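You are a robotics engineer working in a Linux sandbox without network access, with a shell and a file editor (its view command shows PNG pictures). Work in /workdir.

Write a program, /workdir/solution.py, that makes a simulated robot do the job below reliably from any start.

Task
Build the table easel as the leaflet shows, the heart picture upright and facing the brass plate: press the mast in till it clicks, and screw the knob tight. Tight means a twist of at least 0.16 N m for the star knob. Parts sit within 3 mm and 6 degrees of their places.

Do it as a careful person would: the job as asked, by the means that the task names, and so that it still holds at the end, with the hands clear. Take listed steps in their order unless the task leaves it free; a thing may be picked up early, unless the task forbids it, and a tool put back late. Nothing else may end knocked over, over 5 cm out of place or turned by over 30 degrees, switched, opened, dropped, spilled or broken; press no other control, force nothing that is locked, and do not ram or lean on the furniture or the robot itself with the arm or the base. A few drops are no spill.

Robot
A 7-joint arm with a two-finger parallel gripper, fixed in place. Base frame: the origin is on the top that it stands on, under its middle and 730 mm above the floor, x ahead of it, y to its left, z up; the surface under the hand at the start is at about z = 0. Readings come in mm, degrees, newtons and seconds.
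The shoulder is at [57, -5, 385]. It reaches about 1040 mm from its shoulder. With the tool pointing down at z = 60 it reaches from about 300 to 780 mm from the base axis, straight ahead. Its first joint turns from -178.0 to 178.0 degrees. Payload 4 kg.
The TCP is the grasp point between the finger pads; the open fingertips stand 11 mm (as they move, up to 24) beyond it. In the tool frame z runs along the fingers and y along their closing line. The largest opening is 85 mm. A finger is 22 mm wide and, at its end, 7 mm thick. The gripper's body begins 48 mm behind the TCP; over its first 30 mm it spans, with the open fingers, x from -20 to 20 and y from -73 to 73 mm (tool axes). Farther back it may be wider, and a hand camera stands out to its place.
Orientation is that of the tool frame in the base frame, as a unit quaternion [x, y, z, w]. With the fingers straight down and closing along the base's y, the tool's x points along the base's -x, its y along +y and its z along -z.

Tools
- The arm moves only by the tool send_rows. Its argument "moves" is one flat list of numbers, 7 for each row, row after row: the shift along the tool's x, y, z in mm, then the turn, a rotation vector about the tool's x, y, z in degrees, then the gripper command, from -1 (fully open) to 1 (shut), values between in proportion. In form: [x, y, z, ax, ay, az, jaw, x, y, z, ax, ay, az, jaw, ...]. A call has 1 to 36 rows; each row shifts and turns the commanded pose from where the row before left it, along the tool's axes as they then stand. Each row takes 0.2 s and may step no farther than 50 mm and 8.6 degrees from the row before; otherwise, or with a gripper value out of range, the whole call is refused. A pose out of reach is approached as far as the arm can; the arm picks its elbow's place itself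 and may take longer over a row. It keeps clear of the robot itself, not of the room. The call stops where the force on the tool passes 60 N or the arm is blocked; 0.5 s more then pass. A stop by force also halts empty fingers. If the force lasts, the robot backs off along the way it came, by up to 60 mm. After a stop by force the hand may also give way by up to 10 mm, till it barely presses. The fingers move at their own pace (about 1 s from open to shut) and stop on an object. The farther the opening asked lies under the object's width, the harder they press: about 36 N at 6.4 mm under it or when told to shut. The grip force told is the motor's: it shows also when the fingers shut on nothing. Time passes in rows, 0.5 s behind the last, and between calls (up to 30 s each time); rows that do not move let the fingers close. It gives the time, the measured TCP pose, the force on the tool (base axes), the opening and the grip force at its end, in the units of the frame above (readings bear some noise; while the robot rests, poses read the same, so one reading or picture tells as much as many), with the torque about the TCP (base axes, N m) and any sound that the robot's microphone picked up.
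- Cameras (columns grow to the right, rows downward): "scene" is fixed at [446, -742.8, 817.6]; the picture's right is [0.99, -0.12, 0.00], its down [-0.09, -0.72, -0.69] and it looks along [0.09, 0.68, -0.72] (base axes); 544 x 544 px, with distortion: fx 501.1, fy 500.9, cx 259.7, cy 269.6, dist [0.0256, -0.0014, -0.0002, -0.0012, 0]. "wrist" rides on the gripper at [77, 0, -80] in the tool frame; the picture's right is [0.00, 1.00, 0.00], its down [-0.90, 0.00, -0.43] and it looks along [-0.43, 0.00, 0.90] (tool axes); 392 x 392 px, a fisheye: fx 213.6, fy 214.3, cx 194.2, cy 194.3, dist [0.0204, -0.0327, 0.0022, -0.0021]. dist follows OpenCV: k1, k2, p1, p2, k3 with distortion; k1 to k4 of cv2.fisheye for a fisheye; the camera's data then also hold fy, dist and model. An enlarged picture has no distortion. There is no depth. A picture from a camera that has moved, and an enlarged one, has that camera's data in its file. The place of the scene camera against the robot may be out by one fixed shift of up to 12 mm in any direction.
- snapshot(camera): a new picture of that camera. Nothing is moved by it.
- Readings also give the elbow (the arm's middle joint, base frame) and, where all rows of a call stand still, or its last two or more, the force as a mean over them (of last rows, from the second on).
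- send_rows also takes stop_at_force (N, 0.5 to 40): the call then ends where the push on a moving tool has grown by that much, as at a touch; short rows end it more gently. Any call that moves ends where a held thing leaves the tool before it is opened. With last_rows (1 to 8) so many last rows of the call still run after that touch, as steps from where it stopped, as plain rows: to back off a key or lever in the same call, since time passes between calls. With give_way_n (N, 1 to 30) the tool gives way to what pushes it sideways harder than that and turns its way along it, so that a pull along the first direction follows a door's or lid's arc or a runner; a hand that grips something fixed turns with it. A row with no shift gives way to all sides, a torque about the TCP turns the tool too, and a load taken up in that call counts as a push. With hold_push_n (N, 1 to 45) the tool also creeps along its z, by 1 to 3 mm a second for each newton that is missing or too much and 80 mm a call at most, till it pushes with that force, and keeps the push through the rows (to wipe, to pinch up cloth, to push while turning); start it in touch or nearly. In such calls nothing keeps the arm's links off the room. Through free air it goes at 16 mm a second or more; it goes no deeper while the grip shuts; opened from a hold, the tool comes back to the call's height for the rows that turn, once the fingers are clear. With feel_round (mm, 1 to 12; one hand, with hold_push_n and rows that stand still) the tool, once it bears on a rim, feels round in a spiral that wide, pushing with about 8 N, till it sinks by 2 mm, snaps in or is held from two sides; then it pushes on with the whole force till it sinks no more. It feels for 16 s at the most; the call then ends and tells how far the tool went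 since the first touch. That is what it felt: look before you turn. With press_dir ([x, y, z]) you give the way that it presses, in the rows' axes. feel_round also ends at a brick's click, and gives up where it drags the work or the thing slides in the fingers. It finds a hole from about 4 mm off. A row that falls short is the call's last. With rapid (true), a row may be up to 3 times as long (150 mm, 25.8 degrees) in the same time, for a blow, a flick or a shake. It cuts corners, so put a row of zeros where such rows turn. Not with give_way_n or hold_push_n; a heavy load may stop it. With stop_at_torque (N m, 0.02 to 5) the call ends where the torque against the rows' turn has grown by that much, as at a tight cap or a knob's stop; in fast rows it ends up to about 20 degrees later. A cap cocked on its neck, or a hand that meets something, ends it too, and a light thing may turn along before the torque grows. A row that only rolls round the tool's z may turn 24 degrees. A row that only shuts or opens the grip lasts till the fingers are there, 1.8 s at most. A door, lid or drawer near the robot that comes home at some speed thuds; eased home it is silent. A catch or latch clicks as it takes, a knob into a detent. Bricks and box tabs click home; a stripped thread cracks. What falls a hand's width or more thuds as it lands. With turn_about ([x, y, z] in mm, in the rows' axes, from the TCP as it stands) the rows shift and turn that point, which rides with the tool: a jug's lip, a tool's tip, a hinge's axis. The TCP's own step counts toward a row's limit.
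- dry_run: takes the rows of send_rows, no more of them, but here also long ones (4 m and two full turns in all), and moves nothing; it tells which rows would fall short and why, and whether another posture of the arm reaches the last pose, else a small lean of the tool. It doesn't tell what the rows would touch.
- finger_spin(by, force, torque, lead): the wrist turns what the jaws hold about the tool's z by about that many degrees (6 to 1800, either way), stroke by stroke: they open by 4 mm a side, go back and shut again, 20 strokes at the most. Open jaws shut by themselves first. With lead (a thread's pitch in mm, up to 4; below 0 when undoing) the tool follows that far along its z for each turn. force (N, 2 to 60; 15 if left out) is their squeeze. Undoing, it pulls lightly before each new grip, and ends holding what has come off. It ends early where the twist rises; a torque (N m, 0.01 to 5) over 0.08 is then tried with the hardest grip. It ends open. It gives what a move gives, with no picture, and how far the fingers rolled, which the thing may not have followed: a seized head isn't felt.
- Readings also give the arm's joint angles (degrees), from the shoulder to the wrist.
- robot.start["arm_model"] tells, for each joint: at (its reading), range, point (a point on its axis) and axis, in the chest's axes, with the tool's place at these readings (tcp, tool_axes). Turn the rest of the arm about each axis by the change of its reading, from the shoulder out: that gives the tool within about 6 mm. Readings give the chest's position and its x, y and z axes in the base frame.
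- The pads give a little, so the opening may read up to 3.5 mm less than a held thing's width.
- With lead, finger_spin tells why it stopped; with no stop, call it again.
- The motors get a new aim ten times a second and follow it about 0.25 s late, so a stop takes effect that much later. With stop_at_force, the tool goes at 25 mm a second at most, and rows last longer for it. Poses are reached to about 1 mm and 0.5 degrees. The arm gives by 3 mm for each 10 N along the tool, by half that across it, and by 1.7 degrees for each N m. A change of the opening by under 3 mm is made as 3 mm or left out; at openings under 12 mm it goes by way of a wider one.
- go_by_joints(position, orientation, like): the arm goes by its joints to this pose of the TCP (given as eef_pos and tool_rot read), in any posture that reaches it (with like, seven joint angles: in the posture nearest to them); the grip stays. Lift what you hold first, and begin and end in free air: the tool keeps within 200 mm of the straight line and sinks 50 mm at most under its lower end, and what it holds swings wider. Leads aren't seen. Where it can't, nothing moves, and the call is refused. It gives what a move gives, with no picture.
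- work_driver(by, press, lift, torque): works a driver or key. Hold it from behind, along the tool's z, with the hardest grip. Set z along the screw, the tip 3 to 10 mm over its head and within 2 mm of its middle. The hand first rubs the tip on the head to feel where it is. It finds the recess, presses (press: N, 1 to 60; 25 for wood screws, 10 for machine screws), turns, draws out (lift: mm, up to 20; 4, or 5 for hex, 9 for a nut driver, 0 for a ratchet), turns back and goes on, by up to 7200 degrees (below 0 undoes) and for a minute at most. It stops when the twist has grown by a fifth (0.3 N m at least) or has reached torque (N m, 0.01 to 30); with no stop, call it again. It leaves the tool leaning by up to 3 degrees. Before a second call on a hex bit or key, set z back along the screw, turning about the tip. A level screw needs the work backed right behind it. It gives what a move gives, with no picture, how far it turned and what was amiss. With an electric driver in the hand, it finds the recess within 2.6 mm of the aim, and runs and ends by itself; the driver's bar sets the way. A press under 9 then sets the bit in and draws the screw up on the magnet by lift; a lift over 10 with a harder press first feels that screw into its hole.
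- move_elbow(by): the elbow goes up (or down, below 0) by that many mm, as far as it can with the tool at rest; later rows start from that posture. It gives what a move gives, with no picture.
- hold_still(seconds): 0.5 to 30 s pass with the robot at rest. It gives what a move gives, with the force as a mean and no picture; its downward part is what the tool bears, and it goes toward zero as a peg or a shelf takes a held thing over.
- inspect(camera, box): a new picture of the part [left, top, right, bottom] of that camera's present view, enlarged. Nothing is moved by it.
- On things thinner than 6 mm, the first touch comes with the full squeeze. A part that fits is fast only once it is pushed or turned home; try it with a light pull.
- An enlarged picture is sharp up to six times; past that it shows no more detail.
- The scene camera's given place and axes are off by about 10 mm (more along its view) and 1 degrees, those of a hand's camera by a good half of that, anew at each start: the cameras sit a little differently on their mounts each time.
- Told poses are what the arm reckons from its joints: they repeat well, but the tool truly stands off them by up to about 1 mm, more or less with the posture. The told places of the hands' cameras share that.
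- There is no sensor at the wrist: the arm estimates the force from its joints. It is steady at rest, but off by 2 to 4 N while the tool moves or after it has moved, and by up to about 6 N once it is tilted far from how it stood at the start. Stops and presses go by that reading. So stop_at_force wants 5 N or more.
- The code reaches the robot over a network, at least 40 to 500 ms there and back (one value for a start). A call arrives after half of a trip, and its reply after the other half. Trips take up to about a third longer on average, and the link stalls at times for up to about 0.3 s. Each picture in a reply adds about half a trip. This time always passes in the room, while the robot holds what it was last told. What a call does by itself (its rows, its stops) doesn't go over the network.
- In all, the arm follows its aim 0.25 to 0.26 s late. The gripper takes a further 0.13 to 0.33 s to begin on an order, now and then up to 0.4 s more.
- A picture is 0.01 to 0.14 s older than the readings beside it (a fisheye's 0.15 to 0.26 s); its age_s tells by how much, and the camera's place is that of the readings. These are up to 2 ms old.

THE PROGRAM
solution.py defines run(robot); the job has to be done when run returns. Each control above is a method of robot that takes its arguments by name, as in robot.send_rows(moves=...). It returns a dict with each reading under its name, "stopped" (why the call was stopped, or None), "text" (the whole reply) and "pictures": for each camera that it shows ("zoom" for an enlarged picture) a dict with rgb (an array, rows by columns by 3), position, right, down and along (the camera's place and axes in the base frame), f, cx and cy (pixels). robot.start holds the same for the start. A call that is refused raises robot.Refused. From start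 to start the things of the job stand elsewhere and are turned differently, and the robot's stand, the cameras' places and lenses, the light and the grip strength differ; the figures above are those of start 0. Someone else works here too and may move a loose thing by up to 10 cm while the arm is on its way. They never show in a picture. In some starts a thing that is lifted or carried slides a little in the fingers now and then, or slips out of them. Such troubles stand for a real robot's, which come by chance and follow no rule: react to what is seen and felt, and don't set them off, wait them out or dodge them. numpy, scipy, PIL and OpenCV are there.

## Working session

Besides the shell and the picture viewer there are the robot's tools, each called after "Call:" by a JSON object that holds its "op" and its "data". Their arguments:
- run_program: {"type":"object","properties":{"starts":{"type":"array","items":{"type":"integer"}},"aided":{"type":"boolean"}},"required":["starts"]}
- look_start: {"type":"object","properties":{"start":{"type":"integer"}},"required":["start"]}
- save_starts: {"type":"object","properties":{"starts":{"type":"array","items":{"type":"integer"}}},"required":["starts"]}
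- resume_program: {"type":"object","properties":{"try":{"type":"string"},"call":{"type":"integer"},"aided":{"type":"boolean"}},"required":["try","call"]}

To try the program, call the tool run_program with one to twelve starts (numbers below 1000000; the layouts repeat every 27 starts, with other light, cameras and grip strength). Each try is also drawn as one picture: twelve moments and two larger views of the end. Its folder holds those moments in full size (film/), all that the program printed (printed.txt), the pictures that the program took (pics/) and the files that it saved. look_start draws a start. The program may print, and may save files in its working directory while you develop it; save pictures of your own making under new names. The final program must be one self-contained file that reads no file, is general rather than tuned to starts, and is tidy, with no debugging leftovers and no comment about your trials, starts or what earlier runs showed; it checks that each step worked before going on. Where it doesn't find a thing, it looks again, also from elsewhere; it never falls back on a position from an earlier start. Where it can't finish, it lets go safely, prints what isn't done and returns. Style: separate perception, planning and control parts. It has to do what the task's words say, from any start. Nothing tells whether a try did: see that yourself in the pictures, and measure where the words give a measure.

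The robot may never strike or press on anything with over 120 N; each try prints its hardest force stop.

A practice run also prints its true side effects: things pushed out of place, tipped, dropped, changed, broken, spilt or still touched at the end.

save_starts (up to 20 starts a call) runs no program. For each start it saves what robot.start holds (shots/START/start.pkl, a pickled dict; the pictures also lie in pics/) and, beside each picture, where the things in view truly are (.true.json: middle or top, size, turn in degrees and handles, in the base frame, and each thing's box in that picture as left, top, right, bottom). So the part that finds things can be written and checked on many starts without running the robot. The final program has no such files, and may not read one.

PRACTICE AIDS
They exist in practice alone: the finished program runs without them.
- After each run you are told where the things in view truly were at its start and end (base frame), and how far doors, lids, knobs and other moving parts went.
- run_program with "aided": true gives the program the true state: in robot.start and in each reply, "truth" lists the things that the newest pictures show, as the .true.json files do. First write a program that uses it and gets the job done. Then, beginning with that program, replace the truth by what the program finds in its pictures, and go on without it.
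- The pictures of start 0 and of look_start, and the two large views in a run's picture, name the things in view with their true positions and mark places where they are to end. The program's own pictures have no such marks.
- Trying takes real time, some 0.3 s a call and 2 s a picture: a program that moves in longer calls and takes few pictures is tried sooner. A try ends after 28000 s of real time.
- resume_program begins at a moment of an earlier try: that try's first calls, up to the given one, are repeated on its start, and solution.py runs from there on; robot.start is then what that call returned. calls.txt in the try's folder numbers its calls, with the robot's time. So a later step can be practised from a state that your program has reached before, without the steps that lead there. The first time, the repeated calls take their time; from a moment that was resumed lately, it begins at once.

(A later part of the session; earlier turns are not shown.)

```bash
cd /workdir; cat src/g_body.py src/h_eyes.py
```

```text
# ======================================================================================
# Control
# ======================================================================================

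class Setback(Exception):
    """A step didn't work out."""


class Lost(Setback):
    """A part isn't where it was."""


class Blocked(Setback):
    """The arm didn't get through on a way that seemed free."""


class Refusal(Setback):
    """The robot declined a call."""


class Body:
    """Moves the arm and the gripper."""

    def __init__(self, robot):
        self.robot, self.reading = robot, robot.start
        self.arm = Arm(robot.start)
        self.scene = Scene(self.arm)
        self.aim, self.asked, self.settled = self.tool, 85.0, False
        self.held, self.held_width = None, 0.0

    def call(self, control, **arguments):
        try:
            self.reading = getattr(self.robot, control)(**arguments)
        except self.robot.Refused as refusal:
            self.aim = self.tool
            raise Refusal(f"{control} was refused: {refusal}") from None
        self.settled = control == "hold_still"
        if control != "send_rows" or self.reading["stopped"]:
            self.aim = self.tool
        if self.held and self.opening < self.held_width - 6:
            self.scene.parts[self.held.shape], self.held = self.cargo[0], None
            raise Lost("it slipped out of the fingers")
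        return self.reading

    @property
    def tool(self):
        return pose(Rotation.from_quat(self.reading["tool_rot"]).as_matrix(), self.reading["eef_pos"])

    @property
    def posture(self):
        return np.array(self.reading["joint angles"], float)

    @property
    def opening(self):
        return float(self.reading["gripper_width"])

    @property
    def hand(self):
        return Thing(hand_shape(round(self.opening)), self.tool)

    @property
    def force(self):
        return np.array(self.reading["contact_force"], float)

    @property
    def cargo(self):
        """What the hand holds, if anything, at its pose in the room."""
        return [Thing(self.held.shape, self.tool @ self.held.pose)] if self.held else []

    @property
    def load(self):
        """The points, in the tool's frame, of the hand and of what it holds."""
        points = self.hand.shape.points
        return np.vstack([points, apply(self.held.pose, self.held.shape.points)]) if self.held else points

    def rows(self, steps, **options):
        jaw = 1 - 2 * self.asked / 85
        return self.call("send_rows", moves=[float(v) for step in steps for v in (*step, jaw)], **options)

    def grip(self, opening):
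        self.asked = float(np.clip(opening, 0, 85))
        self.rows([np.zeros(6)])

    def settle(self):
        if not self.settled:
            self.call("hold_still", seconds=0.5)

    def follow(self, path, **options):
        """Moves the tool through poses, with a row for each; tells whether it was stopped on the way."""
        path, self.aim = np.array([self.aim, *path]), path[-1]
        return bool(self.rows(to_vector(inverse(path[:-1]) @ path[1:]), **options)["stopped"])

    def line(self, goal, speed=200, **options):
        """Moves the tool straight to a pose; tells whether it was stopped on the way."""
        distance, swing = gap(self.aim, goal)
        count = int(np.clip(np.ceil(max(distance / (0.2 * speed), swing / 7)), 1, 36))
        return self.follow(between(self.aim, goal, np.arange(1, count + 1) / count), **options)

    def holding_at(self, at):
        """The pose of the tool that has the held part at this pose."""
        return at @ inverse(self.held.pose)

    def near(self, goal):
        distance, swing = gap(self.tool, goal)
        return distance < 22 and swing < 12

    def swing(self, posture, splits=2):
        """Goes to a posture by the joints, in halves if it is refused as a whole; tells whether it was stopped."""
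        goal = self.arm.chain(posture[None])[2][0]
        try:
            return bool(self.call("go_by_joints", position=goal[:3, 3].tolist(), like=posture.tolist(),
                                  orientation=Rotation.from_matrix(goal[:3, :3]).as_quat().tolist())["stopped"])
        except Refusal:
            if not splits:
                raise
            return self.swing((self.posture + posture) / 2, splits - 1) or self.swing(posture, splits - 1)

    def travel(self, path):
        """Takes the tool, clear of all that is known, to the first pose of a path that it is to follow from there."""
        goal, posture = path[0], self.arm.reach(path[None])[0][0, 0]
        if self.near(goal):
            self.line(goal, 60)
            return
        route = self.scene.route(self.tool, self.posture, goal, posture, self.load)
        if route is None:
            raise Setback("there is no free way")
        top, stops, over = route
        stopped = gap(self.tool, top)[0] > 5 and self.line(top)
        stopped = stopped or any(self.swing(stop) for stop in stops)
        stopped = stopped or gap(over, goal)[0] > 5 and self.line(goal)
        if stopped or gap(self.tool, goal)[0] > 15:
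            raise Blocked("the arm fell short of its aim")


class Eyes:
    """Takes the wrist camera to things and tells where they are."""

    SURE, SEEN = 0.33, 0.18
    TILES = ((-0.8, 0.1, -0.68, 0.22), (-0.1, 0.8, -0.68, 0.22), (-0.95, 0.13, -1.45, -0.37), (-0.13, 0.95, -1.45, -0.37))

    def __init__(self, body):
        self.body, self.scene = body, body.scene
        self.camera = body.robot.start["pictures"]["wrist"]
        told = pose(np.c_[self.camera["right"], self.camera["down"], self.camera["along"]], self.camera["position"])
        self.told_mount = self.mount = inverse(body.tool) @ told
        overview = body.robot.start["pictures"]["scene"]
        aim = overview["position"] - overview["along"] * overview["position"][2] / overview["along"][2]
        self.audience = overview["position"]
        self.bearing = azimuth(aim - body.arm.shoulder)
        self.stations, self.survey = [], []

    def window(self, left, right, top, bottom):
        """An enlarged picture between these slopes off the camera's axis."""
        x, y = np.meshgrid(np.linspace(left, right, 9), np.linspace(top, bottom, 9))
        camera = self.camera
        lens = np.array([[camera["f"], 0, camera["cx"]], [0, camera["fy"], camera["cy"]], [0, 0, 1]])
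        pixels = cv2.fisheye.distortPoints(np.dstack([x, y]).reshape(1, -1, 2), lens, np.array(camera["dist"][:4], float))
        u, v = pixels.reshape(9, 9, 2).transpose(2, 0, 1)
        box = np.clip([u[:, 0].max(), v[0].max(), u[:, -1].min(), v[-1].min()], 0, len(camera["rgb"]))
        self.body.settle()
        picture = self.body.robot.inspect(camera="wrist", box=[int(round(b)) for b in box])["pictures"]["zoom"]
        return View(picture, self.body.hand, self.mount)

    def zoom(self, points, margin=12):
        """An enlarged picture of these points, as far as the camera has them in view."""
        local = apply(inverse(self.body.tool @ self.mount), points)
        depth = np.maximum(local[:, 2:], 30)
        low, high = (np.clip((local[:, :2] + side * margin) / depth, (-1, -1.2), (1, 0.75)) for side in (-1, 1))
        middle, half = (low.min(0) + high.max(0)) / 2, max((high.max(0) - low.min(0)).max() / 2, 0.16)
        return self.window(middle[0] - half, middle[0] + half, middle[1] - half, middle[1] + half)

    def go_and_see(self, point, distance, merit=None):
        """Takes the camera to a distance from a point, with the point in view above the fingers."""
        body = self.body
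        turns = np.array([turn(Z, yaw) @ turn(Y, 180 + pitch) @ turn(X, roll) for yaw in range(0, 360, 20)
                          for pitch, roll in ((0, 0), (-15, 0), (15, 0), (-28, 0), (28, 0), (0, 25), (0, -25))])
        tools = shift(*point) @ turns @ shift(*-apply(self.mount, distance * unit((0, -0.2, 1))))
        postures, spare = body.arm.reach(tools[:, None])
        cost = np.abs(postures[:, 0] - body.posture).max(1) / 180 + angle(tools[:, :3, 2], -Z) / 30
        if merit:
            cost -= merit(tools)
        blockers = [thing for thing in self.scene.things() if np.linalg.norm(thing.middle - point) > 90]
        for k in np.argsort(cost):
            eye = (tools[k] @ self.mount)[:3, 3]
            if spare[k] > 5 and not any(thing.hides(eye, point[None] + 15 * Z)[0] for thing in blockers):
                if self.scene.room_for_arm(postures[k], body.load) > FREE_AIR:
                    return body.travel(tools[k, None])
        raise Setback("there is no place to look from")

    def widen_survey(self):
        """Takes pictures of the table from the next station high above it; tells whether one was left."""
        body = self.body
        wall_known = any(thing.shape is WALL for thing in self.scene.fixed)
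        offsets = np.array([-20, 20, 0, -55, 55] if wall_known else [-20, 20, 0])
        for bearing in np.clip(np.clip(self.bearing, -100, 50) + offsets, -120, 70):
            out = heading(bearing)
            tool = frame(-Z - 0.27 * out, -out, body.arm.shoulder * (1, 1, 0) + 450 * out + 600 * Z) @ inverse(self.mount)
            if all(abs(bearing - done) > 10 for done in self.stations) and self.scene.room(apply(tool, body.load)) > 45:
                self.stations.append(bearing)
                body.travel(tool[None])
                self.survey += [self.window(*tile) for tile in self.TILES]
                return True
        return False

    def scan(self, shape, rests, ground, centre=(0, 0, 0), radius=1050, own=(), **options):
        """The pose of a shape in the survey, which is widened until the shape shows clearly; or None."""
        while True:
            for view in self.survey:
                view.settle(self.mount, view.hand, *(t for t in self.scene.things(*own) if t.shape not in (MAT, WALL)))
            merit, at = search(self.survey, shape, rests, ground, centre, radius, tilt=5 if shape in STEPS else 0.7, **options)
            if merit > self.SURE * (0.75 if shape.name == FOOT.name else 1) or not self.widen_survey():
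                return at if merit > self.SEEN else None

    def take_stock(self):
        """Finds everything on the table."""
        scene = self.scene
        self.widen_survey()
        self.widen_survey()
        leaflet = self.scan(LEAFLET, [LEAFLET_LEAN], scene.ground,
                            doubt=lambda poses: apply(inverse(poses), self.audience)[:, 2] < 0)
        if leaflet is not None:
            scene.fixed += [Thing(LEAFLET, leaflet), Thing(WALL, leaflet @ inverse(LEAFLET_LEAN))]
        for shape in (FOOT, PICTURE, MAST, LEDGE, HOLDER, KNOB):
            if shape in RACKS:
                at = self.scan(shape.joined(RACKS[shape]), SIDES[:1], lambda _: scene.table + MAT.high[2])
            else:
                at = self.scan(shape, SIDES[:1], scene.ground)
            if at is not None:
                scene.parts[shape] = Thing(shape, at)
            if shape is FOOT:
                self.calibrate()
            elif shape in RACKS and at is not None:
                scene.fixed.append(Thing(RACKS[shape], at))
                mat = self.scan(MAT, SIDES[:1], lambda _: scene.table, at[:3, 3], 160)
                if mat is not None:
                    scene.fixed.append(Thing(MAT, levelled(mat, scene.table)))
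        self.survey = []

    def calibrate(self):
        """Learns how the camera sits on the hand by looking at the foot from several sides."""
        sightings, turns = [], []

        def novelty(tools):
            every = np.concatenate([np.broadcast_to(turns[-3:], (len(tools), len(turns[-3:]), 3, 3)), tools[:, None, :3, :3]], 1)
            every = every - every.mean(1, keepdims=True)
            return -0.5 * np.linalg.inv(np.einsum("nkij,nkil->njl", every, every) + 0.03 * np.eye(3)).trace(0, 1, 2)

        if FOOT not in self.scene.parts:
            self.recover(FOOT)
        for distance in (480, 260, 330, 260) * 3:
            self.go_and_see(self.scene.parts[FOOT].middle, distance, novelty if turns else None)
            view = self.look(FOOT)
            if view is None:
                self.recover(FOOT)
                continue
            turns.append(self.body.tool[:3, :3])
            sightings.append((view, *fit([view], [self.scene.parts[FOOT]], [], (10, 10, 10, 3, 3, 3))))
            if len(sightings) >= 4:
                mount, foot, misfit = true_mount(self.told_mount, sightings[-4:], self.scene.parts[FOOT])
                if misfit < 4.5:
                    self.mount, self.scene.table = mount, foot[2, 3]
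                    return self.scene.place(FOOT, levelled(foot, foot[2, 3]))
        raise Setback("the views of the foot don't agree")

    def look(self, shape):
        """Looks closely at a loose part from where the hand is, and notes its pose; gives the view, or None if it's gone."""
        scene = self.scene
        for _ in range(3):
            thing = scene.parts[shape]
            view = self.zoom(thing.corners)
            rest = min(RESTS[shape], key=lambda r: angle(r[2, :3], thing.pose[2, :3]))
            merit, at = search([view], shape, [rest], scene.ground, thing.middle, 50, [thing.pose], scene.things(shape),
                               0.7 if shape is FOOT else 5, turned_from(shape, thing.pose))
            if merit < self.SEEN:
                return None
            scene.place(shape, at)
            if np.linalg.norm(scene.parts[shape].middle - thing.middle) < 16:
                break
        return view

    def recover(self, shape):
        """Finds a part, or the easel, that isn't where it was thought to be: first near that place, then anywhere."""
        scene, views, own = self.scene, [], ()
        if shape is FOOT and FOOT in scene.parts:
            last, own = scene.easel(), (FOOT, *scene.seated)
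        else:
            last = scene.parts.pop(shape, None)
        form = last.shape if last else shape
        for distance in (430, 520) if last else ():
            place, before = last.middle * (1, 1, 0), self.body.tool
            self.go_and_see(place, distance, (lambda tools: gap(before, tools)[1] / 60) if views else None)
            views.append(self.window(-0.52, 0.52, -0.72, 0.32))
            views[-1].settle(self.mount, self.body.hand, *self.body.cargo, *(t for t in scene.fixed if t.shape is LEAFLET))
            merit, at = search(views, form, RESTS[shape], scene.ground, place, 260, (), scene.things(*own),
                               0.7 if shape is FOOT else 5, lambda poses: turned_from(form, last.pose)(poses) / 4)
            if merit > self.SURE * (0.75 if shape is FOOT else 1):
                return scene.place(shape, at)
        self.stations, self.survey = [], []
        self.widen_survey()
        at = self.scan(form, RESTS[shape], scene.ground, own=own)
        if at is None:
            raise Setback(f"the {shape.name} is nowhere to be seen")
        return scene.place(shape, at)

    def look_in_hand(self):
        """Measures how the part sits between the pads; tells whether it showed there."""
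        body, shape = self.body, self.body.held.shape
        view = self.zoom(body.cargo[0].corners)
        view.settle(self.mount)
        merit, at = find_held(view, Thing(shape, body.tool @ between_pads(shape, body.held.pose)), self.scene.parts.values())
        if merit > 0.7 * self.SEEN:
            body.held = Thing(shape, inverse(body.tool) @ at)
        return merit > 0.7 * self.SEEN

    def look_at_face(self):
        """Looks at the picture from its front, if need be from its back, and notes how it is turned."""
        scene = self.scene
        for _ in range(2):
            picture = scene.parts[PICTURE]
            front = -picture.pose[:3, 1]

            def facing(tools):
                sine = unit((tools @ self.mount)[:, :3, 3] - picture.middle) @ front
                return 6 * np.minimum(np.maximum(sine, -0.5 * sine), 0.6)

            self.go_and_see(picture.middle, 300, facing)
            view, others = self.zoom(picture.corners), scene.things(PICTURE)
            rest = min(RESTS[PICTURE], key=lambda r: angle(r[2, :3], picture.pose[2, :3]))
            merit, at = search([view], PICTURE, [rest], scene.ground, picture.middle, 30, picture.pose @ PICTURE_TURNS, others)
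            if merit < self.SEEN:
                raise Lost("it doesn't show where it was")
            turns = min(at @ PICTURE_TURNS, key=lambda turned: gap(turned, picture.pose)[1]) @ PICTURE_TURNS
            best = np.argmax([view.rate(PICTURE, turned[None], 1)[1, 0] + 0.02 * (k == 0) for k, turned in enumerate(turns)])
            scene.place(PICTURE, turns[best])
            if best < 4:
                break

    def look_at_easel(self):
        """Measures the foot and what sits on it; gives the view, or None if the easel is gone."""
        scene = self.scene
        for _ in range(3):
            easel = scene.easel()
            others, points = scene.things(FOOT, *scene.seated) + self.body.cargo, apply(easel.pose, easel.shape.marks[0])
            covered = np.any([thing.hides((self.body.tool @ self.mount)[:3, 3], points) for thing in (self.body.hand, *others)], 0)
            view = self.zoom(np.vstack([points[~covered], scene.parts[FOOT].corners]))
            at = fit([view], [easel], others, (1, 1, 0.6, 0.08, 0.08, 0.3))[0]
            merit = score([view], easel.shape, at[None], 0.5, others)[0]
            rival, elsewhere = search([view], easel.shape, SIDES[:1], scene.ground, easel.middle, 50, (), others, 0)
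            if max(merit, rival) < 0.7 * self.SEEN:
                return None
            if rival < merit + 0.03:
                break
            at = levelled(elsewhere, scene.table)
            scene.place(FOOT, at)
        scene.place(FOOT, at)
        for shape in scene.seated:
            spread = (0.2, 0.2, 0.2, 0.1, 0.1, 0.3) if shape is MAST else (0.3, 0.3, 0.2, 0.2, 0.2, 1.2)
            scene.parts[shape] = Thing(shape, fit([view], [scene.parts[shape]], scene.things(shape) + self.body.cargo, spread)[0])
        return view

    def sits(self, shape, seat):
        """Whether the part shows at this pose on the easel; the pose that it shows at is noted."""
        scene = self.scene
        for _ in range(2):
            scene.place(shape, scene.parts[FOOT].pose @ seat)
            if shape is PICTURE:
                self.look_at_face()
            if self.look_at_easel() is not None:
                break
            self.recover(FOOT)
            self.go_and_see(apply(scene.parts[FOOT].pose @ seat, shape.middle), 260)
        due, others = Thing(shape, scene.parts[FOOT].pose @ seat), scene.things(shape)
        view, found = self.zoom(due.corners), []
        seeds = scene.parts[shape].pose[None] if shape is PICTURE else due.pose @ turn(Z, np.arange(0, 60, 10) * (shape is KNOB))
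        for spread, doubt in (((0.4, 0.4, 0.3, 0.4, 0.4, 2), 0), ((2, 2, 4, 4, 4, 3), 0.05)):
            for at in climb([view], shape, seeds, np.array(spread), 3, others):
                at = fit([view], [Thing(shape, at)], others, np.maximum(spread, 0.6))[0]
                found.append((score([view], shape, at[None], 0.4, others)[0] - doubt, at))
        merit, at = max(found, key=lambda f: f[0])
        scene.place(shape, at)
        if merit < self.SEEN:
            raise Lost("it doesn't show on the easel")
        swing = angle(at[:3, 2], due.pose[:3, 2]) if shape is KNOB else gap(at, due.pose)[1]
        return np.linalg.norm(scene.parts[shape].middle - due.middle) < 2.8 and swing < 5
```

```bash
cd /workdir; cat src/i_job.py
```

```text
class Builder:
    """Does the steps of the leaflet."""

    TRIES = 10
    DITHER = ((0, 0), (0, 0), (1.2, 0), (-1.2, 0), (0, 1.2), (0, -1.2))
    CIRCLES = (0.8, 1.4, 2.0)
    LEAD, TIGHT_HEIGHT, TORQUE, SPINS = 1.25, 194, 0.28, 4

    def __init__(self, robot):
        self.body = Body(robot)
        self.scene, self.eyes = self.body.scene, Eyes(self.body)
        self.misses, self.blocks, self.unloaded = 0, 0, np.zeros(3)

    def build(self):
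        body = self.body
        body.line(shift(z=max(0, 350 - body.tool[2, 3])) @ body.tool)
        self.eyes.take_stock()
        for shape in STEPS:
            self.mount(shape)
            print(f"The {shape.name} is in place.")

    def mount(self, shape):
        """Works on a part until it sits in its place."""
        self.misses, lost, placed = 0, shape not in self.scene.parts, False
        for _ in range(self.TRIES):
            try:
                if lost:
                    self.eyes.recover(shape)
                    lost = placed = False
                if not (placed or self.body.held):
                    self.pick(shape)
                placed = placed or self.bring(shape)
                if placed:
                    if shape is KNOB:
                        self.tighten()
                    return self.scene.seated.append(shape)
            except Setback as setback:
                print(f"The {shape.name}: {setback}.")
                lost = isinstance(setback, Lost) or not (self.body.held or shape in self.scene.parts)
                self.blocks += isinstance(setback, Blocked)
                if self.blocks > 2:
                    break
        raise Setback(f"the {shape.name} could not be fitted")

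    def approach(self, shape):
        """Brings the open hand before a part; gives the path to take it on, the width to grip and the fingers' play."""
        body, scene, looked = self.body, self.scene, False
        for _ in range(6):
            handling, thing = Handling(scene, shape), scene.parts[shape]
            grasp = handling.grasp(thing.pose, body.tool)
            if grasp is None and looked:
                raise Setback("there is no way to take it")
            if grasp is None:
                self.eyes.go_and_see(thing.middle, 260)
            else:
                tool, width, play = grasp
                path = handling.path(thing.pose, tool, handling.lift())
                if looked and body.near(path[0]):
                    return path, width, play
                with self.trying(path[1]):
                    body.travel(path)
                body.grip(width + play)
            looked = self.eyes.look(shape) is not None
            if not looked:
                self.eyes.recover(shape)
        raise Setback("it keeps showing elsewhere")

    @contextlib.contextmanager
    def trying(self, grip):
        """Notes a grip if it fails, so that the next try favours another."""
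        try:
            yield
        except Setback:
            self.scene.failed_grips.append(grip)
            raise

    def close_on(self, back, on, width, play):
        """Moves the open fingers round a part and shuts them on it."""
        body = self.body
        body.grip(width + play)
        body.line(back)
        body.line(on, stop_at_force=12)
        if gap(body.tool, on)[0] > 3.5:
            body.line(back, 100)
            raise Setback("the hand met something on the way to it")
        body.grip(0)
        if not -4 < body.opening - width < 3:
            body.grip(width + play)
            body.line(back, 100)
            raise Setback("the fingers didn't shut on it")

    def pick(self, shape):
        body = self.body
        (back, on, raised), width, play = self.approach(shape)
        with self.trying(on):
            self.close_on(back, on, width, play)
        self.unloaded, at = body.force, self.scene.parts.pop(shape).pose
        body.held, body.held_width = Thing(shape, between_pads(shape, inverse(body.tool) @ at)), width
        if body.line(raised, stop_at_force=14) or not self.eyes.look_in_hand():
            body.line(on, stop_at_force=14)
            self.let_go(play)
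            raise Setback("it didn't come away as it should")

    def bring(self, shape):
        """Puts the held part in its seat or, if its grasp doesn't suit that, on a free spot; tells whether it sits."""
        body, scene, looked = self.body, self.scene, False
        for _ in range(5):
            handling, tool = Handling(scene, shape), inverse(body.held.pose)
            goal, final = handling.destination(tool, body.held_width, body.tool, self.misses > 2)
            rise = handling.hover(goal) if final else handling.lift()
            path = handling.path(goal, tool, rise, handling.twist * final)[::-1]
            if looked and body.near(path[0]):
                break
            body.travel(path)
            self.eyes.look_in_hand()
            looked = not final or self.eyes.look_at_easel() is not None
            if not looked:
                self.eyes.recover(FOOT)
        else:
            raise Setback("its place keeps showing elsewhere")
        play = np.clip(handling.play(goal, tool, body.held_width, rise, held=True), 9, 24)
        if not final:
            body.line(shift(z=8) @ body.holding_at(goal), 40)
            self.set_down(play)
            self.misses = 0
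            return False
        if not self.insert(shape, goal @ shift(*self.DITHER[self.misses % len(self.DITHER)])):
            self.misses += 1
            self.ease()
            body.line(pose(position=rise) @ body.holding_at(goal), 25)
            raise Setback("it didn't go home")
        self.let_go(play)
        if shape is not KNOB and not self.eyes.sits(shape, STEPS[shape].seat) and shape is not MAST:
            raise Setback("it doesn't show in its place")
        return True

    def set_down(self, play):
        """Lowers the held part until it bears on something, and lets go."""
        body = self.body
        self.unloaded = body.force
        drop = min(body.cargo[0].corners[:, 2].min() + 25, apply(body.tool, body.hand.shape.points)[:, 2].min())
        body.line(shift(z=self.scene.table - drop) @ body.aim, 12, stop_at_force=5)
        self.let_go(play)

    def offset(self, goal):
        """Where the held part is, in the frame of its goal."""
        return apply(inverse(goal), self.body.cargo[0].pose[:3, 3])

    def insert(self, shape, goal):
        """Takes the held part down along the goal's z axis; tells whether it went home."""
        body, step, slack = self.body, STEPS[shape], 4.5 if shape in (MAST, PICTURE, KNOB) else 2.5
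        body.line(body.holding_at(goal @ shift(z=step.entry + 4)), 40)
        self.unloaded = body.force
        if step.neck and not self.coax(goal, step.neck):
            return False
        self.slide_down(goal, slack)
        if not -6 < self.offset(goal)[2] < slack:
            return False
        return self.press_home(goal) if shape is MAST else self.start_thread(goal) if shape is KNOB else True

    def coax(self, goal, neck):
        """Circles the held part down through the neck of its fit, ever wider; tells whether it got through."""
        body, way = self.body, np.arange(1, 37) / 36
        for radius in self.CIRCLES:
            if body.line(body.holding_at(goal @ shift(z=neck + 2.5)), 12, stop_at_force=8):
                self.eyes.look_in_hand()
                return False
            out = radius * np.minimum(1, 9 * np.minimum(way, 1 - way))
            helix = np.c_[out * np.cos(9 * np.pi * way), out * np.sin(9 * np.pi * way), neck + 2.5 - 7 * way]
            body.follow(body.holding_at(goal @ pose(position=helix)))
            self.eyes.look_in_hand()
            if self.offset(goal)[2] < neck - 2:
                return True
            body.line(shift(z=7) @ body.aim, 20)
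        return False

    def slide_down(self, goal, slack):
        """Lowers the held part until it bears; where it sticks too high, it yields to the side push and goes on."""
        body, aside, checks, off = self.body, np.zeros(2), 0, self.offset(goal)
        while checks < 3:
            before = off[2]
            body.line(body.holding_at(goal @ shift(*aside, -8)), stop_at_force=6 + 1.5 * checks)
            if abs(self.offset(goal)[2]) >= slack:
                self.eyes.look_in_hand()
            off = self.offset(goal)
            if off[2] < slack:
                break
            checks += off[2] > before - 3
            aside = off[:2] + np.clip(0.1 * (body.force - self.unloaded) @ goal[:3, :2], -0.5, 0.5)
            body.line(body.holding_at(goal @ shift(*aside, off[2] + 2)), 20)

    def press_home(self, goal):
        """Presses the mast down; tells whether its catch clicked."""
        body = self.body
        for force in (22, 14, 14):
            if not body.reading.get("heard"):
                body.line(pose(position=-10 * goal[:3, 2]) @ body.aim, 8, stop_at_force=force)
        return bool(body.reading.get("heard"))

    def start_thread(self, goal):
        """Gives the knob a first twist on its stud; tells whether it then holds against a light pull."""
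        body = self.body
        level = body.aim
        twisted = goal @ turn(Z, Handling.TWIST) @ inverse(goal) @ level
        body.line(shift(z=-1.2) @ twisted)
        self.unloaded = body.force
        body.line(shift(z=3) @ twisted, 10)
        holds = body.aim[2, 3] - body.tool[2, 3] > 1.5
        body.line(twisted, 10)
        self.unloaded = body.force
        return holds

    def tighten(self):
        """Takes the knob on its stud squarely and turns it down until it is tight."""
        body, scene, stud = self.body, self.scene, STEPS[KNOB].seat[:2, 3]
        self.eyes.sits(KNOB, shift(*stud, scene.parts[KNOB].pose[2, 3] - scene.table))
        knob = levelled(scene.seat(KNOB), scene.parts[KNOB].pose[2, 3])
        path = Handling(scene, KNOB).turning(knob, body.tool)
        body.travel(path)
        self.close_on(*path, 32, 14)
        spins = (body.call("finger_spin", by=900, force=15, torque=self.TORQUE, lead=self.LEAD) for _ in range(self.SPINS))
        tight = any("torque asked" in (reply["stopped"] or "") for reply in spins)
        self.let_go(20)
        if not self.eyes.sits(KNOB, shift(*stud, self.TIGHT_HEIGHT)) or not tight:
            raise Setback("it isn't down and tight")

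    def ease(self, keep=2):
        """Takes the push off the part, but for so many newtons."""
        body = self.body
        if body.force[2] - self.unloaded[2] > keep + 2:
            body.line(shift(z=body.tool[2, 3] - body.aim[2, 3] - 0.3 * keep) @ body.aim, 20)

    def let_go(self, play):
        body = self.body
        if body.held:
            self.ease()
            self.scene.parts[body.held.shape], body.held = body.cargo[0], None
        body.grip(body.held_width + play)
        body.line(body.aim @ shift(z=-Handling.BACK), 100)

    def finish(self):
        """Puts down whatever is still held, and takes the hand clear."""
        body = self.body
        try:
            if body.held:
                handling, tool = Handling(self.scene, body.held.shape), inverse(body.held.pose)
                spot = handling.stopover(tool, body.held_width, body.tool, True)
                if spot is not None:
                    body.travel(handling.path(spot, tool, handling.lift())[::-1])
                self.set_down(14)
            for _, free, _ in self.scene.exits(body.tool, body.posture, body.load):
                if self.scene.room(apply(free, body.load)) > 45:
                    body.line(free)
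                    break
        except Setback as setback:
            print(f"Clearing the hand: {setback}.")


def run(robot):
    builder = Builder(robot)
    try:
        builder.build()
    except Exception as trouble:
        missing = ", ".join(shape.name for shape in STEPS if shape not in builder.scene.seated)
        print(f"Giving up: {trouble}. Not done: {missing}.")
    builder.finish()
```

```bash
cd /workdir; cat src/d_arm.py src/e_scene.py src/f_grasps.py
```

```text
# ======================================================================================
# Planning
# ======================================================================================

class Arm:
    """Forward and inverse kinematics, from the model that the robot gives of itself."""

    def __init__(self, start):
        model, chest = start["arm_model"], np.array(start["chest position"])
        self.points, self.axes = np.array(model["point"]) + chest, unit(model["axis"])
        self.tool = pose(Rotation.from_matrix(np.array(model["tool_axes"]).T).as_matrix(), model["tcp"] + chest)
        self.limits = np.array(model["range"])
        points, axes, self.tool = (v[0] for v in self.chain(-np.array([model["at"]])))
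        self.points, self.axes = points, axes
        self.upper, self.fore = np.diff(points[[1, 3, 5], 2])
        self.wrist = self.tool[2, 3] - points[5, 2]
        self.shoulder = np.array([*points[0, :2], points[1, 2]])

    def chain(self, q):
        """Each joint's point and axis, and the tool's pose, for a stack of postures."""
        t, points, axes = np.tile(np.eye(4), (len(q), 1, 1)), [], []
        for point, axis, value in zip(self.points, self.axes, q.T):
            points.append(apply(t, point))
            axes.append(t[:, :3, :3] @ axis)
            step = turn(axis, value)
            step[:, :3, 3] = point - step[:, :3, :3] @ point
            t = t @ step
        return np.stack(points, 1), np.stack(axes, 1), t @ self.tool

    def guess(self, tools):
        """Postures with the elbow up, for an arm without sideways offsets."""
        reach = tools[:, :3, 3] - self.wrist * tools[:, :3, 2] - self.shoulder
        cosine = (np.sum(reach ** 2, 1) - self.upper ** 2 - self.fore ** 2) / (2 * self.upper * self.fore)
        elbow = np.arccos(np.clip(cosine, -0.9, 0.99))
        pitch = np.arctan2(np.hypot(reach[:, 0], reach[:, 1]), reach[:, 2])
        pitch -= np.arctan2(self.fore * np.sin(elbow), self.upper + self.fore * np.cos(elbow))
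        q = np.zeros((len(tools), 7))
        q[:, 0], q[:, 1], q[:, 3] = azimuth(reach), np.degrees(pitch), np.degrees(elbow)
        m = inverse(turn(Z, q[:, 0]) @ turn(Y, q[:, 1] + q[:, 3])) @ tools @ inverse(self.tool)
        q[:, 4] = -np.degrees(np.arctan2(m[:, 1, 2], m[:, 0, 2]))
        q[:, 5] = np.degrees(np.arccos(np.clip(m[:, 2, 2], -1, 1)))
        q[:, 6] = -np.degrees(np.arctan2(m[:, 2, 1], -m[:, 2, 0]))
        return q

    def refine(self, q, tools, free, rounds):
        """Turns the free joints of postures toward a stack of tool poses; also gives the degrees to spare (below 0: none)."""
        q = q.copy()
        for _ in range(rounds):
            points, axes, now = self.chain(q)
            error = np.c_[tools[:, :3, 3] - now[:, :3, 3], 5 * to_vector(tools @ inverse(now))[:, 3:]]
            slope = np.concatenate([np.radians(np.cross(axes, now[:, None, :3, 3] - points)), 5 * axes], 2)[:, free]
            step = np.linalg.solve(slope @ slope.swapaxes(1, 2) + 0.01 * np.eye(len(free)), slope @ error[..., None])[..., 0]
            q[:, free] += step / np.maximum(1, np.abs(step).max(1, keepdims=True) / 25)
        q = (q + 180) % 360 - 180
        return q, np.where(np.linalg.norm(error, axis=1) < 1, self.spare(q, points), -99)

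    def spare(self, q, points):
        """About how many degrees postures keep from joint limits and from the robot's post."""
        limits = np.minimum(q - self.limits[:, 0], self.limits[:, 1] - q).min(1)
        forearm = np.linspace(points[:, 3, :2], points[:, 5, :2], 6)
        return np.minimum(limits, (np.linalg.norm(forearm - POST, axis=2).min(0) - 148) / 2)

    def solve(self, tools, swivel):
        """Postures with this swivel of the elbow, and the degrees to spare, also against a straight elbow or wrist."""
        q = self.guess(tools)
        q[:, 2] = swivel
        q, spare = self.refine(q, tools, [0, 1, 3, 4, 5, 6], 8)
        return q, np.min([spare, q[:, 3] - 14, q[:, 5] - 8], 0)

    def track(self, posture, paths):
        """The postures in which the arm ends when it follows paths from a posture, and the least degrees to spare."""
        q, least = np.tile(posture, (len(paths), 1)), np.inf
        for tools in paths.swapaxes(0, 1):
            q, spare = self.refine(q, tools, list(range(7)), 4)
            least = np.minimum(least, spare)
        return q, least

    def reach(self, paths):
        """For each path of tool poses: its postures with the best swivel of the elbow, and the degrees to spare."""
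        postures, best = np.zeros(paths.shape[:2] + (7,)), np.full(len(paths), -99.0)
        wrists = np.linalg.norm(paths[..., :3, 3] - self.wrist * paths[..., :3, 2] - self.shoulder, axis=-1)
        for swivel in (0, 25, -25, 50, -50):
            todo = np.flatnonzero((best < 15) & (wrists.max(1) < self.upper + self.fore))
            if len(todo):
                q, spare = self.solve(paths[todo].reshape(-1, 4, 4), swivel)
                q, spare = q.reshape(len(todo), -1, 7), spare.reshape(len(todo), -1).min(1)
                better = (spare > best[todo] + 3) & (np.abs(np.diff(q, axis=1)).max((1, 2), initial=0) < 70)
                postures[todo[better]], best[todo[better]] = q[better], spare[better]
        return postures, best


class Scene:
    """What is known to stand where, and the ways for the arm between it."""

    def __init__(self, arm):
        self.arm = arm
        self.fixed = [PEDESTAL]
        self.parts = {}
        self.seated = []
        self.failed_grips = []
        self.table = 0.0

    def things(self, *without):
        return self.fixed + [thing for shape, thing in self.parts.items() if shape not in without]

    def place(self, shape, at):
        """Notes the pose of a part; the foot takes along all that sits on it."""
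        self.parts[shape] = Thing(shape, at)
        if shape is FOOT:
            self.parts.update({rider: Thing(rider, at @ STEPS[rider].seat) for rider in self.seated})

    def easel(self):
        """The foot and all that sits on it, as one thing."""
        return Thing(easel_shape(*self.seated), self.parts[FOOT].pose)

    def seat(self, shape):
        """Where a part belongs, going by the pose of the part that it goes on."""
        seat, base = STEPS[shape][:2]
        return self.parts[base].pose @ (seat if base is FOOT else inverse(STEPS[base].seat) @ seat)

    def ground(self, points):
        """The height of the table, or of a mat, under the points."""
        heights = np.full(len(points), self.table)
        for mat in (thing for thing in self.fixed if thing.shape is MAT):
            heights[(np.abs(apply(inverse(mat.pose), points))[:, :2] < MAT.high[:2]).all(1)] = self.table + MAT.high[2]
        return heights

    def room(self, points, *without):
        """How far the points keep from the table and from all things."""
        points = points.reshape(-1, 3)
        return min(points[:, 2].min() - self.table, *(thing.distance(points) for thing in self.things(*without)))

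    def free_sites(self, *without):
        """Some places on the table, well apart, that are roomy and in easy reach; the best first."""
        known = np.vstack([thing.corners for thing in self.fixed if thing.shape is MAT] + [self.parts[FOOT].corners])
        table = cv2.convexHull(known[:, :2].astype(np.float32))
        sites = np.stack(np.meshgrid(np.arange(-300, 900, 25), np.arange(-700, 700, 25), 0.0), -1).reshape(-1, 3)
        sites = sites[[cv2.pointPolygonTest(table, site[:2].tolist(), True) > 30 for site in sites]]
        sites[:, 2] = self.ground(sites)
        around = np.array([40 * way + height * Z for way in (X, -X, Y, -Y) for height in (60, 120)])
        room = np.array([self.room(site + around, *without) for site in sites])
        level = np.array([np.ptp(self.ground(site + around)) < 1 for site in sites])
        awkward = np.abs(np.linalg.norm((sites - self.arm.shoulder)[:, :2], axis=1) - 480) / 5 - room - 30 * level
        chosen = []
        for site in sites[np.argsort(awkward)]:
            if all(np.linalg.norm(site - other) > 45 for other in chosen):
                chosen.append(site)
        return chosen[:8]

    def room_for_arm(self, postures, load):
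        """How far the arm keeps from everything; the load is the points that ride with the tool."""
        joints, _, tools = self.arm.chain(postures)
        if self.arm.spare(postures, joints).min() < -4:
            return 0.0
        links = np.vstack([joints[:, 3], joints[:, 5], (joints[:, 3] + joints[:, 5]) / 2, apply(tools, (0, 0, -250))])
        bulk = links[:, None] + 50 * unit(np.array(list(itertools.product((-1, 0, 1), repeat=3))))
        return min(self.room(apply(tools, load)), self.room(bulk))

    def room_on_swing(self, a, b, load):
        return self.room_for_arm(np.linspace(a, b, int(np.abs(b - a).max() / 3) + 2), load)

    def exits(self, tool, posture, load):
        """Poses in free air, with their postures, that a straight line joins with this pose; the nearest first."""
        if self.room_for_arm(posture[None], load) > FREE_AIR:
            yield 0, tool, posture
        out = (tool[:3, 3] - self.arm.shoulder) * (1, 1, 0)
        inward = unit(out) * np.clip(470 - np.linalg.norm(out), -200, 200)
        least = min(self.room(apply(tool, load)) - 3, 12)
        steps = list(itertools.product((50, 110, 180, 260), (Z, Z + inward / 250, -tool[:3, 2])))
        paths = np.array([between(tool, shift(*rise * way) @ tool, np.linspace(0, 1, 15)[1:]) for rise, way in steps])
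        for (rise, _), path, end, spare in zip(steps, paths, *self.arm.track(posture, paths)):
            if spare > 0 and self.room(apply(path, load)) > least and self.room_for_arm(end[None], load) > FREE_AIR:
                yield rise, path[-1], end

    def route(self, tool, posture, goal, goal_posture, load):
        """A way to a goal: the pose to rise to, the postures to swing through and the pose to come down from."""
        starts, ends = (list(itertools.islice(self.exits(*end, load), 7)) for end in ((tool, posture), (goal, goal_posture)))
        pairs = sorted(itertools.product(starts, ends), key=lambda pair: pair[0][0] + pair[1][0])
        for arch in (0, 20, 40, 60):
            for (_, top, a), (_, over, b) in pairs:
                stops = [a, (a + b) / 2 - arch * np.eye(7)[1], b] if arch else [a, b]
                if all(self.room_on_swing(p, q, load) > FREE_AIR for p, q in zip(stops, stops[1:])):
                    return top, stops[1:], over
        return None


FREE_AIR = 22


def pinches(shape):
    """Where the pads may press on a part: (point, closing axis, width, drawback)."""
    levels = (2, 4, 6, 9, 12, 14, 16)
    if shape is MAST:
        return [((0, 0, z), axis, width, (132 - z) / 50 + (axis is X) * 0.2)
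                for z in (132, 108, 84) for axis, width in ((Y, 14), (X, 22))]
    if shape is LEDGE:
        return ([((x, 0, z), Y, 52.8, abs(z - 9) / 6 + abs(x) / 25)
                 for x in (-58, -50, -40, -30, 0, 30, 40, 50, 58) for z in levels]
                + [((x, y, 9), Z, 18, 1) for x in (-55, -30, 30, 55) for y in (-15, 0, 15)])
    if shape is PICTURE:
        return [((x, 0, 58.5 + z), Y, 16, (abs(abs(x) - 38) + abs(abs(z) - 25)) / 40)
                for x in (-46, -39, -20, 20, 39, 46) for z in (-44, -25, 25, 44)]
    if shape is HOLDER:
        return ([((x, 0, z), Y, 53, abs(z - 9) / 6 + abs(x) / 20) for x in (-12, 0, 12) for z in levels]
                + [((0, 13, z), X, 56, 1 + abs(z - 9) / 6) for z in levels]
                + [((x, 12, 9), Z, 18, 1) for x in (-18, 18)])
    return [((0, 0, z), heading(a), 32, abs(z - 14) / 4) for a in range(0, 180, 30) for z in (6.5, 9, 11.5, 14, 16.5)]


def between_pads(shape, seen):
    """The pose of a part in the tool's frame once the pads have squared and centred it."""
    axes = [seen[:3, :3] @ np.cross(Z, np.cross(seen[1, :3], Z))] if shape is KNOB else [*seen[:3, :3].T, *-seen[:3, :3].T]
    closing = unit(max(axes, key=lambda axis: axis[1]))
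    squared = turn(unit(np.cross(closing, Y)), angle(closing, Y)) @ pose(seen[:3, :3])
    pivot = apply(inverse(seen), (0, 0, 12))
    squared = shift(*(0, 0, 12) - apply(squared, pivot)) @ squared
    return shift(y=-apply(squared, shape.middle)[1]) @ squared


class Grasps:
    """A set of tool poses in a part's frame, with the widths that they grip and their drawbacks."""

    def __init__(self, tools, widths, drawbacks):
        self.tools, self.widths, self.drawbacks = np.array(tools), np.array(widths), np.array(drawbacks)

    def __getitem__(self, chosen):
        return Grasps(self.tools[chosen], self.widths[chosen], self.drawbacks[chosen])


@functools.lru_cache(None)
def grasps_of(shape):
    tools, widths, drawbacks = [], [], []
    for (point, axis, width, drawback), side in itertools.product(pinches(shape), (1, -1)):
        fan = shift(*point) @ turn(axis, np.arange(0, 360, 7.5)) @ frame(Y if axis is Z else -Z, side * axis)
        if shape is not PICTURE:
            fan = fan[fan[:, 2, 2] * np.sign(point[2] - shape.middle[2]) < 0.2]
        fan = fan @ shift(z=8 - fingertip(width))
        tools += list(fan)
        widths += [width] * len(fan)
        crowded = np.linalg.norm(apply(inverse(fan), shape.points) - CAMERA, axis=2).min(1) < 85
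        drawbacks += list(drawback + 1.5 * (fan[:, 0, 0] * point[0] < -10) + 3 * crowded)
    return Grasps(tools, widths, drawbacks)


class Handling:
    """Chooses how to take a part and where to bring it: to its seat or, to take it anew, to a free spot.

    The margins for a part that is held are smaller than those that its grasp was chosen with.
    """

    BACK, HOVER, TWIST = 85, 22, -50

    def __init__(self, scene, shape):
        self.scene, self.shape, self.grasps = scene, shape, grasps_of(shape)
        self.twist = self.TWIST if shape is KNOB else 0
        self.leads_on = functools.cache(lambda k: self.direct(self.spots[0][k]) is not None)

    def path(self, at, tools, rise, twist=0):
        """For each grasp: the tool drawn back from the part (which it has given a twist), on it, and with it raised."""
        on = at @ tools
        return np.stack([at @ turn(Z, twist) @ tools @ shift(z=-self.BACK), on, pose(position=rise) @ on], -3)

    def headroom(self, at, grasps):
        """How far the fingertips stay above the lowest point of the part."""
        on = at @ grasps.tools
        lowest = on[:, 2, 3] + fingertip(grasps.widths) * on[:, 2, 2]
        lowest -= 11 * np.abs(on[:, 2, 0]) + (grasps.widths / 2 + 7) * np.abs(on[:, 2, 1])
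        return lowest - apply(at, self.shape.points)[..., 2].min(-1)

    def suits(self, at, grasps, held=False):
        """Which grasps come from above and keep off the ground."""
        upright = angle((at @ grasps.tools)[:, :3, 2], -Z) < (88 if held else 80)
        return upright & (self.headroom(at, grasps) > (-8 if held else 0.8))

    def costs(self, at, grasps, rise, twist=0, held=False):
        """How awkward grasps are with the part at a pose, or one grasp at many; infinite where they are ruled out."""
        todo = self.suits(at, grasps, held)
        at, tools = np.broadcast_arrays(at, grasps.tools)
        spare = np.full(len(todo), -99.0)
        spare[todo] = self.scene.arm.reach(self.path(at[todo], tools[todo], rise, twist))[1]
        lean = angle((at @ tools)[:, :3, 2], -Z) / (15 if twist else 35)
        failures = sum(1.5 * (np.maximum(*gap(grip, at @ tools)) < 14) for grip in self.scene.failed_grips if len(todo))
        return np.where(spare > (0 if held else 4), lean ** 2 + np.maximum(0, 12 - spare) / 6 + failures, np.inf)

    def play(self, at, tool, width, rise, least=0, held=False):
        """The widest play of the fingers with which the hand gets to and from this grasp freely, or 0."""
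        scene, leeway = self.scene, 2 * held
        back, on, raised = self.path(at, tool, rise)
        way, shut = between(back, on, np.linspace(0, 1, 7)), hand_shape(round(width)).points
        if scene.room(apply(between(on, raised, np.linspace(0, 1, 8)), shut), self.shape) + leeway < 0.5:
            return 0
        for play, margin in PLAYS:
            points = apply(way, hand_shape(round(min(85, width + play))).points).reshape(-1, 3)
            high = points[points[:, 2] > scene.table + 16]
            if play >= least and scene.room(high, self.shape) + leeway > margin:
                if min(scene.room(points, self.shape), Thing(self.shape, at).distance(points)) + leeway > 2:
                    return play
        return 0

    def lift(self):
        return (40 if self.shape in RACKS else 30) * Z

    def hover(self, seat):
        return (STEPS[self.shape].entry + self.HOVER) * seat[:3, 2]

    def seats(self):
        return self.scene.seat(self.shape) @ turn(Z, np.arange(self.shape.turns) * 360 / self.shape.turns)

    def seating_costs(self, grasps, held=False):
        """The costs of the grasps at each of the part's like turns in its seat."""
        return np.array([self.costs(seat, grasps, self.hover(seat), self.twist, held) for seat in self.seats()])

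    def endings(self):
        return self.seating_costs(self.grasps)

    def direct(self, at, extra=0.0):
        """The best grasp that takes the part from this pose to its seat, with the fingers' play, or None."""
        grasps, seats, found = self.grasps, self.seats(), []
        useful = np.flatnonzero(np.isfinite(self.endings).any(0))
        costs = self.endings[:, useful] + (grasps.drawbacks + extra)[useful] + self.costs(at, grasps[useful], self.lift())
        play_here = functools.cache(lambda k: self.play(at, grasps.tools[k], grasps.widths[k], self.lift()))
        for turned, k in cheapest(costs, 400):
            if found and costs[turned, k] > min(cost for cost, _ in found):
                break
            tool, width, seat, play = grasps.tools[useful[k]], grasps.widths[useful[k]], seats[turned], play_here(useful[k])
            if play and self.play(seat, tool, width, self.hover(seat), 14):
                found.append((costs[turned, k] + (PLAYS[0][0] - play) / 10, (tool, width, play)))
        return min(found, key=lambda f: f[0])[1] if found else None

    def rests(self):
        """The ways for the part to lie that some grasp leads on from, each with how easily it topples."""
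        onward = self.grasps[np.isfinite(self.endings).any(0)]
        rests = [resting(self.shape, rest) for rest in RESTS[self.shape]]
        sizes = [np.ptp(apply(rest, self.shape.points), axis=0) for rest in rests]
        return [(rest, size[2] / size[:2].min()) for rest, size in zip(rests, sizes)
                if size[2] < 10 * size[:2].min() and self.suits(rest, onward).any()]

    def spots(self):
        """Poses of the part at rest on free, level places, and their drawbacks."""
        scene, spots, drawbacks = self.scene, np.zeros((0, 4, 4)), []
        for (rank, site), (rest, tippy) in itertools.product(enumerate(scene.free_sites(self.shape)), self.rests):
            for at in shift(*site) @ turn(Z, np.arange(0, 360, 30)) @ rest:
                points = apply(at, self.shape.points)
                rim = site + (points - site) * (1.2, 1.2, 0)
                if np.ptp(scene.ground(rim)) < 1 and scene.room(points + 30 * Z, self.shape) > 20:
                    spots, drawbacks = np.r_[spots, [at]], drawbacks + [rank / 5 + tippy / 3]
        return spots, np.array(drawbacks)

    def stopover(self, tool, width, hand, held=False):
        """Where to let go of the part with this grasp so that it can then be taken to its seat, or None."""
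        (spots, drawbacks), grasp = self.spots, Grasps([tool], [width], [0])
        drops = np.maximum(0, 0.8 - self.headroom(spots, grasp))
        distances, swings = gap(hand, spots @ tool)
        costs = self.costs(spots, grasp, self.lift(), 0, held) + drawbacks + drops / 2 + distances / 250 + swings / 60
        for (k,) in cheapest(costs, 40 if held else 12):
            over = shift(z=drops[k]) @ spots[k]
            if self.play(over, tool, width, self.lift(), 14, held) and self.leads_on(k):
                return over
        return None

    def askew(self, at):
        """Level grasps across the part at a slant, for a part out of square reach; it swings round as they shut."""
        grasps = self.grasps[np.abs((at @ self.grasps.tools)[:, 2, 1]) < 0.5]
        on = at @ grasps.tools
        pads = on @ pose(position=(fingertip(grasps.widths)[:, None] - 8) * Z)
        across = on[:, :3, 1] * (1, 1, 0)
        level = frame(np.cross(on[:, :3, 0], across), across)
        slants = np.array([0, 14, -14, 22, -22, 29, -29])
        tools = pose(position=pads[:, :3, 3]) @ turn(Z, slants)[:, None] @ level @ inverse(pads) @ on
        return Grasps((inverse(at) @ tools).reshape(-1, 4, 4), np.tile(grasps.widths, len(slants)),
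                      (grasps.drawbacks + np.abs(slants)[:, None] / 5).ravel())

    def grasp(self, at, hand):
        """How to take the part: the tool's pose in its frame, the width to grip and the play to come with; or None."""
        found = self.direct(at, gap(hand, at @ self.grasps.tools)[1] / 150)
        if found or not self.rests:
            return found
        for grasps, square in ((self.grasps, True), (self.askew(at), False)):
            grasps = grasps[np.any([self.suits(rest, grasps, not square) for rest, _ in self.rests], 0)]
            costs = self.costs(at, grasps, self.lift()) + grasps.drawbacks + gap(hand, at @ grasps.tools)[1] / 150
            plays = ((grasps.tools[k], grasps.widths[k], self.play(at, grasps.tools[k], grasps.widths[k], self.lift()))
                     for (k,) in cheapest(costs, 400))
            for tool, width, play in itertools.islice((found for found in plays if found[2]), 30):
                if not square or self.stopover(tool, width, at @ tool) is not None:
                    return tool, width, play
        return None

    def destination(self, tool, width, hand, anew):
        """Where to bring the held part, and whether that is its seat; a free spot is favoured to take it anew."""
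        spot, seats = self.stopover(tool, width, hand, True) if anew else None, self.seats()
        costs = self.seating_costs(Grasps([tool], [width], [0]), True)[:, 0] + gap(hand, seats @ tool)[1] / 150
        for (turned,) in cheapest(costs, len(seats) * (spot is None)):
            if self.play(seats[turned], tool, width, self.hover(seats[turned]), held=True):
                return seats[turned], True
        spot = spot if anew else self.stopover(tool, width, hand, True)
        if spot is None:
            raise Setback("there is no place to put it")
        return spot, False

    def turning(self, knob, hand):
        """The path to a square grip on the knob on its stud."""
        square = knob @ shift(z=6 + fingertip(32)) @ turn(Y, 180)
        paths = self.path(square, turn(Z, np.arange(0, 360, 30)), 0 * Z)[:, :2]
        spare = self.scene.arm.reach(paths)[1]
        return paths[np.argmax(np.minimum(spare, 15) - gap(hand, paths[:, 0])[1] / 30)]


# By how much the fingers open beyond a part's width, and how far the hand then has to keep from other things.
PLAYS = ((32, 10), (24, 7), (14, 5), (9, 2))


def cheapest(costs, count):
    """The indices of the lowest finite costs, in order."""
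    order = np.argsort(costs, axis=None)[:min(count, np.isfinite(costs).sum())]
    return zip(*np.unravel_index(order, costs.shape))
```

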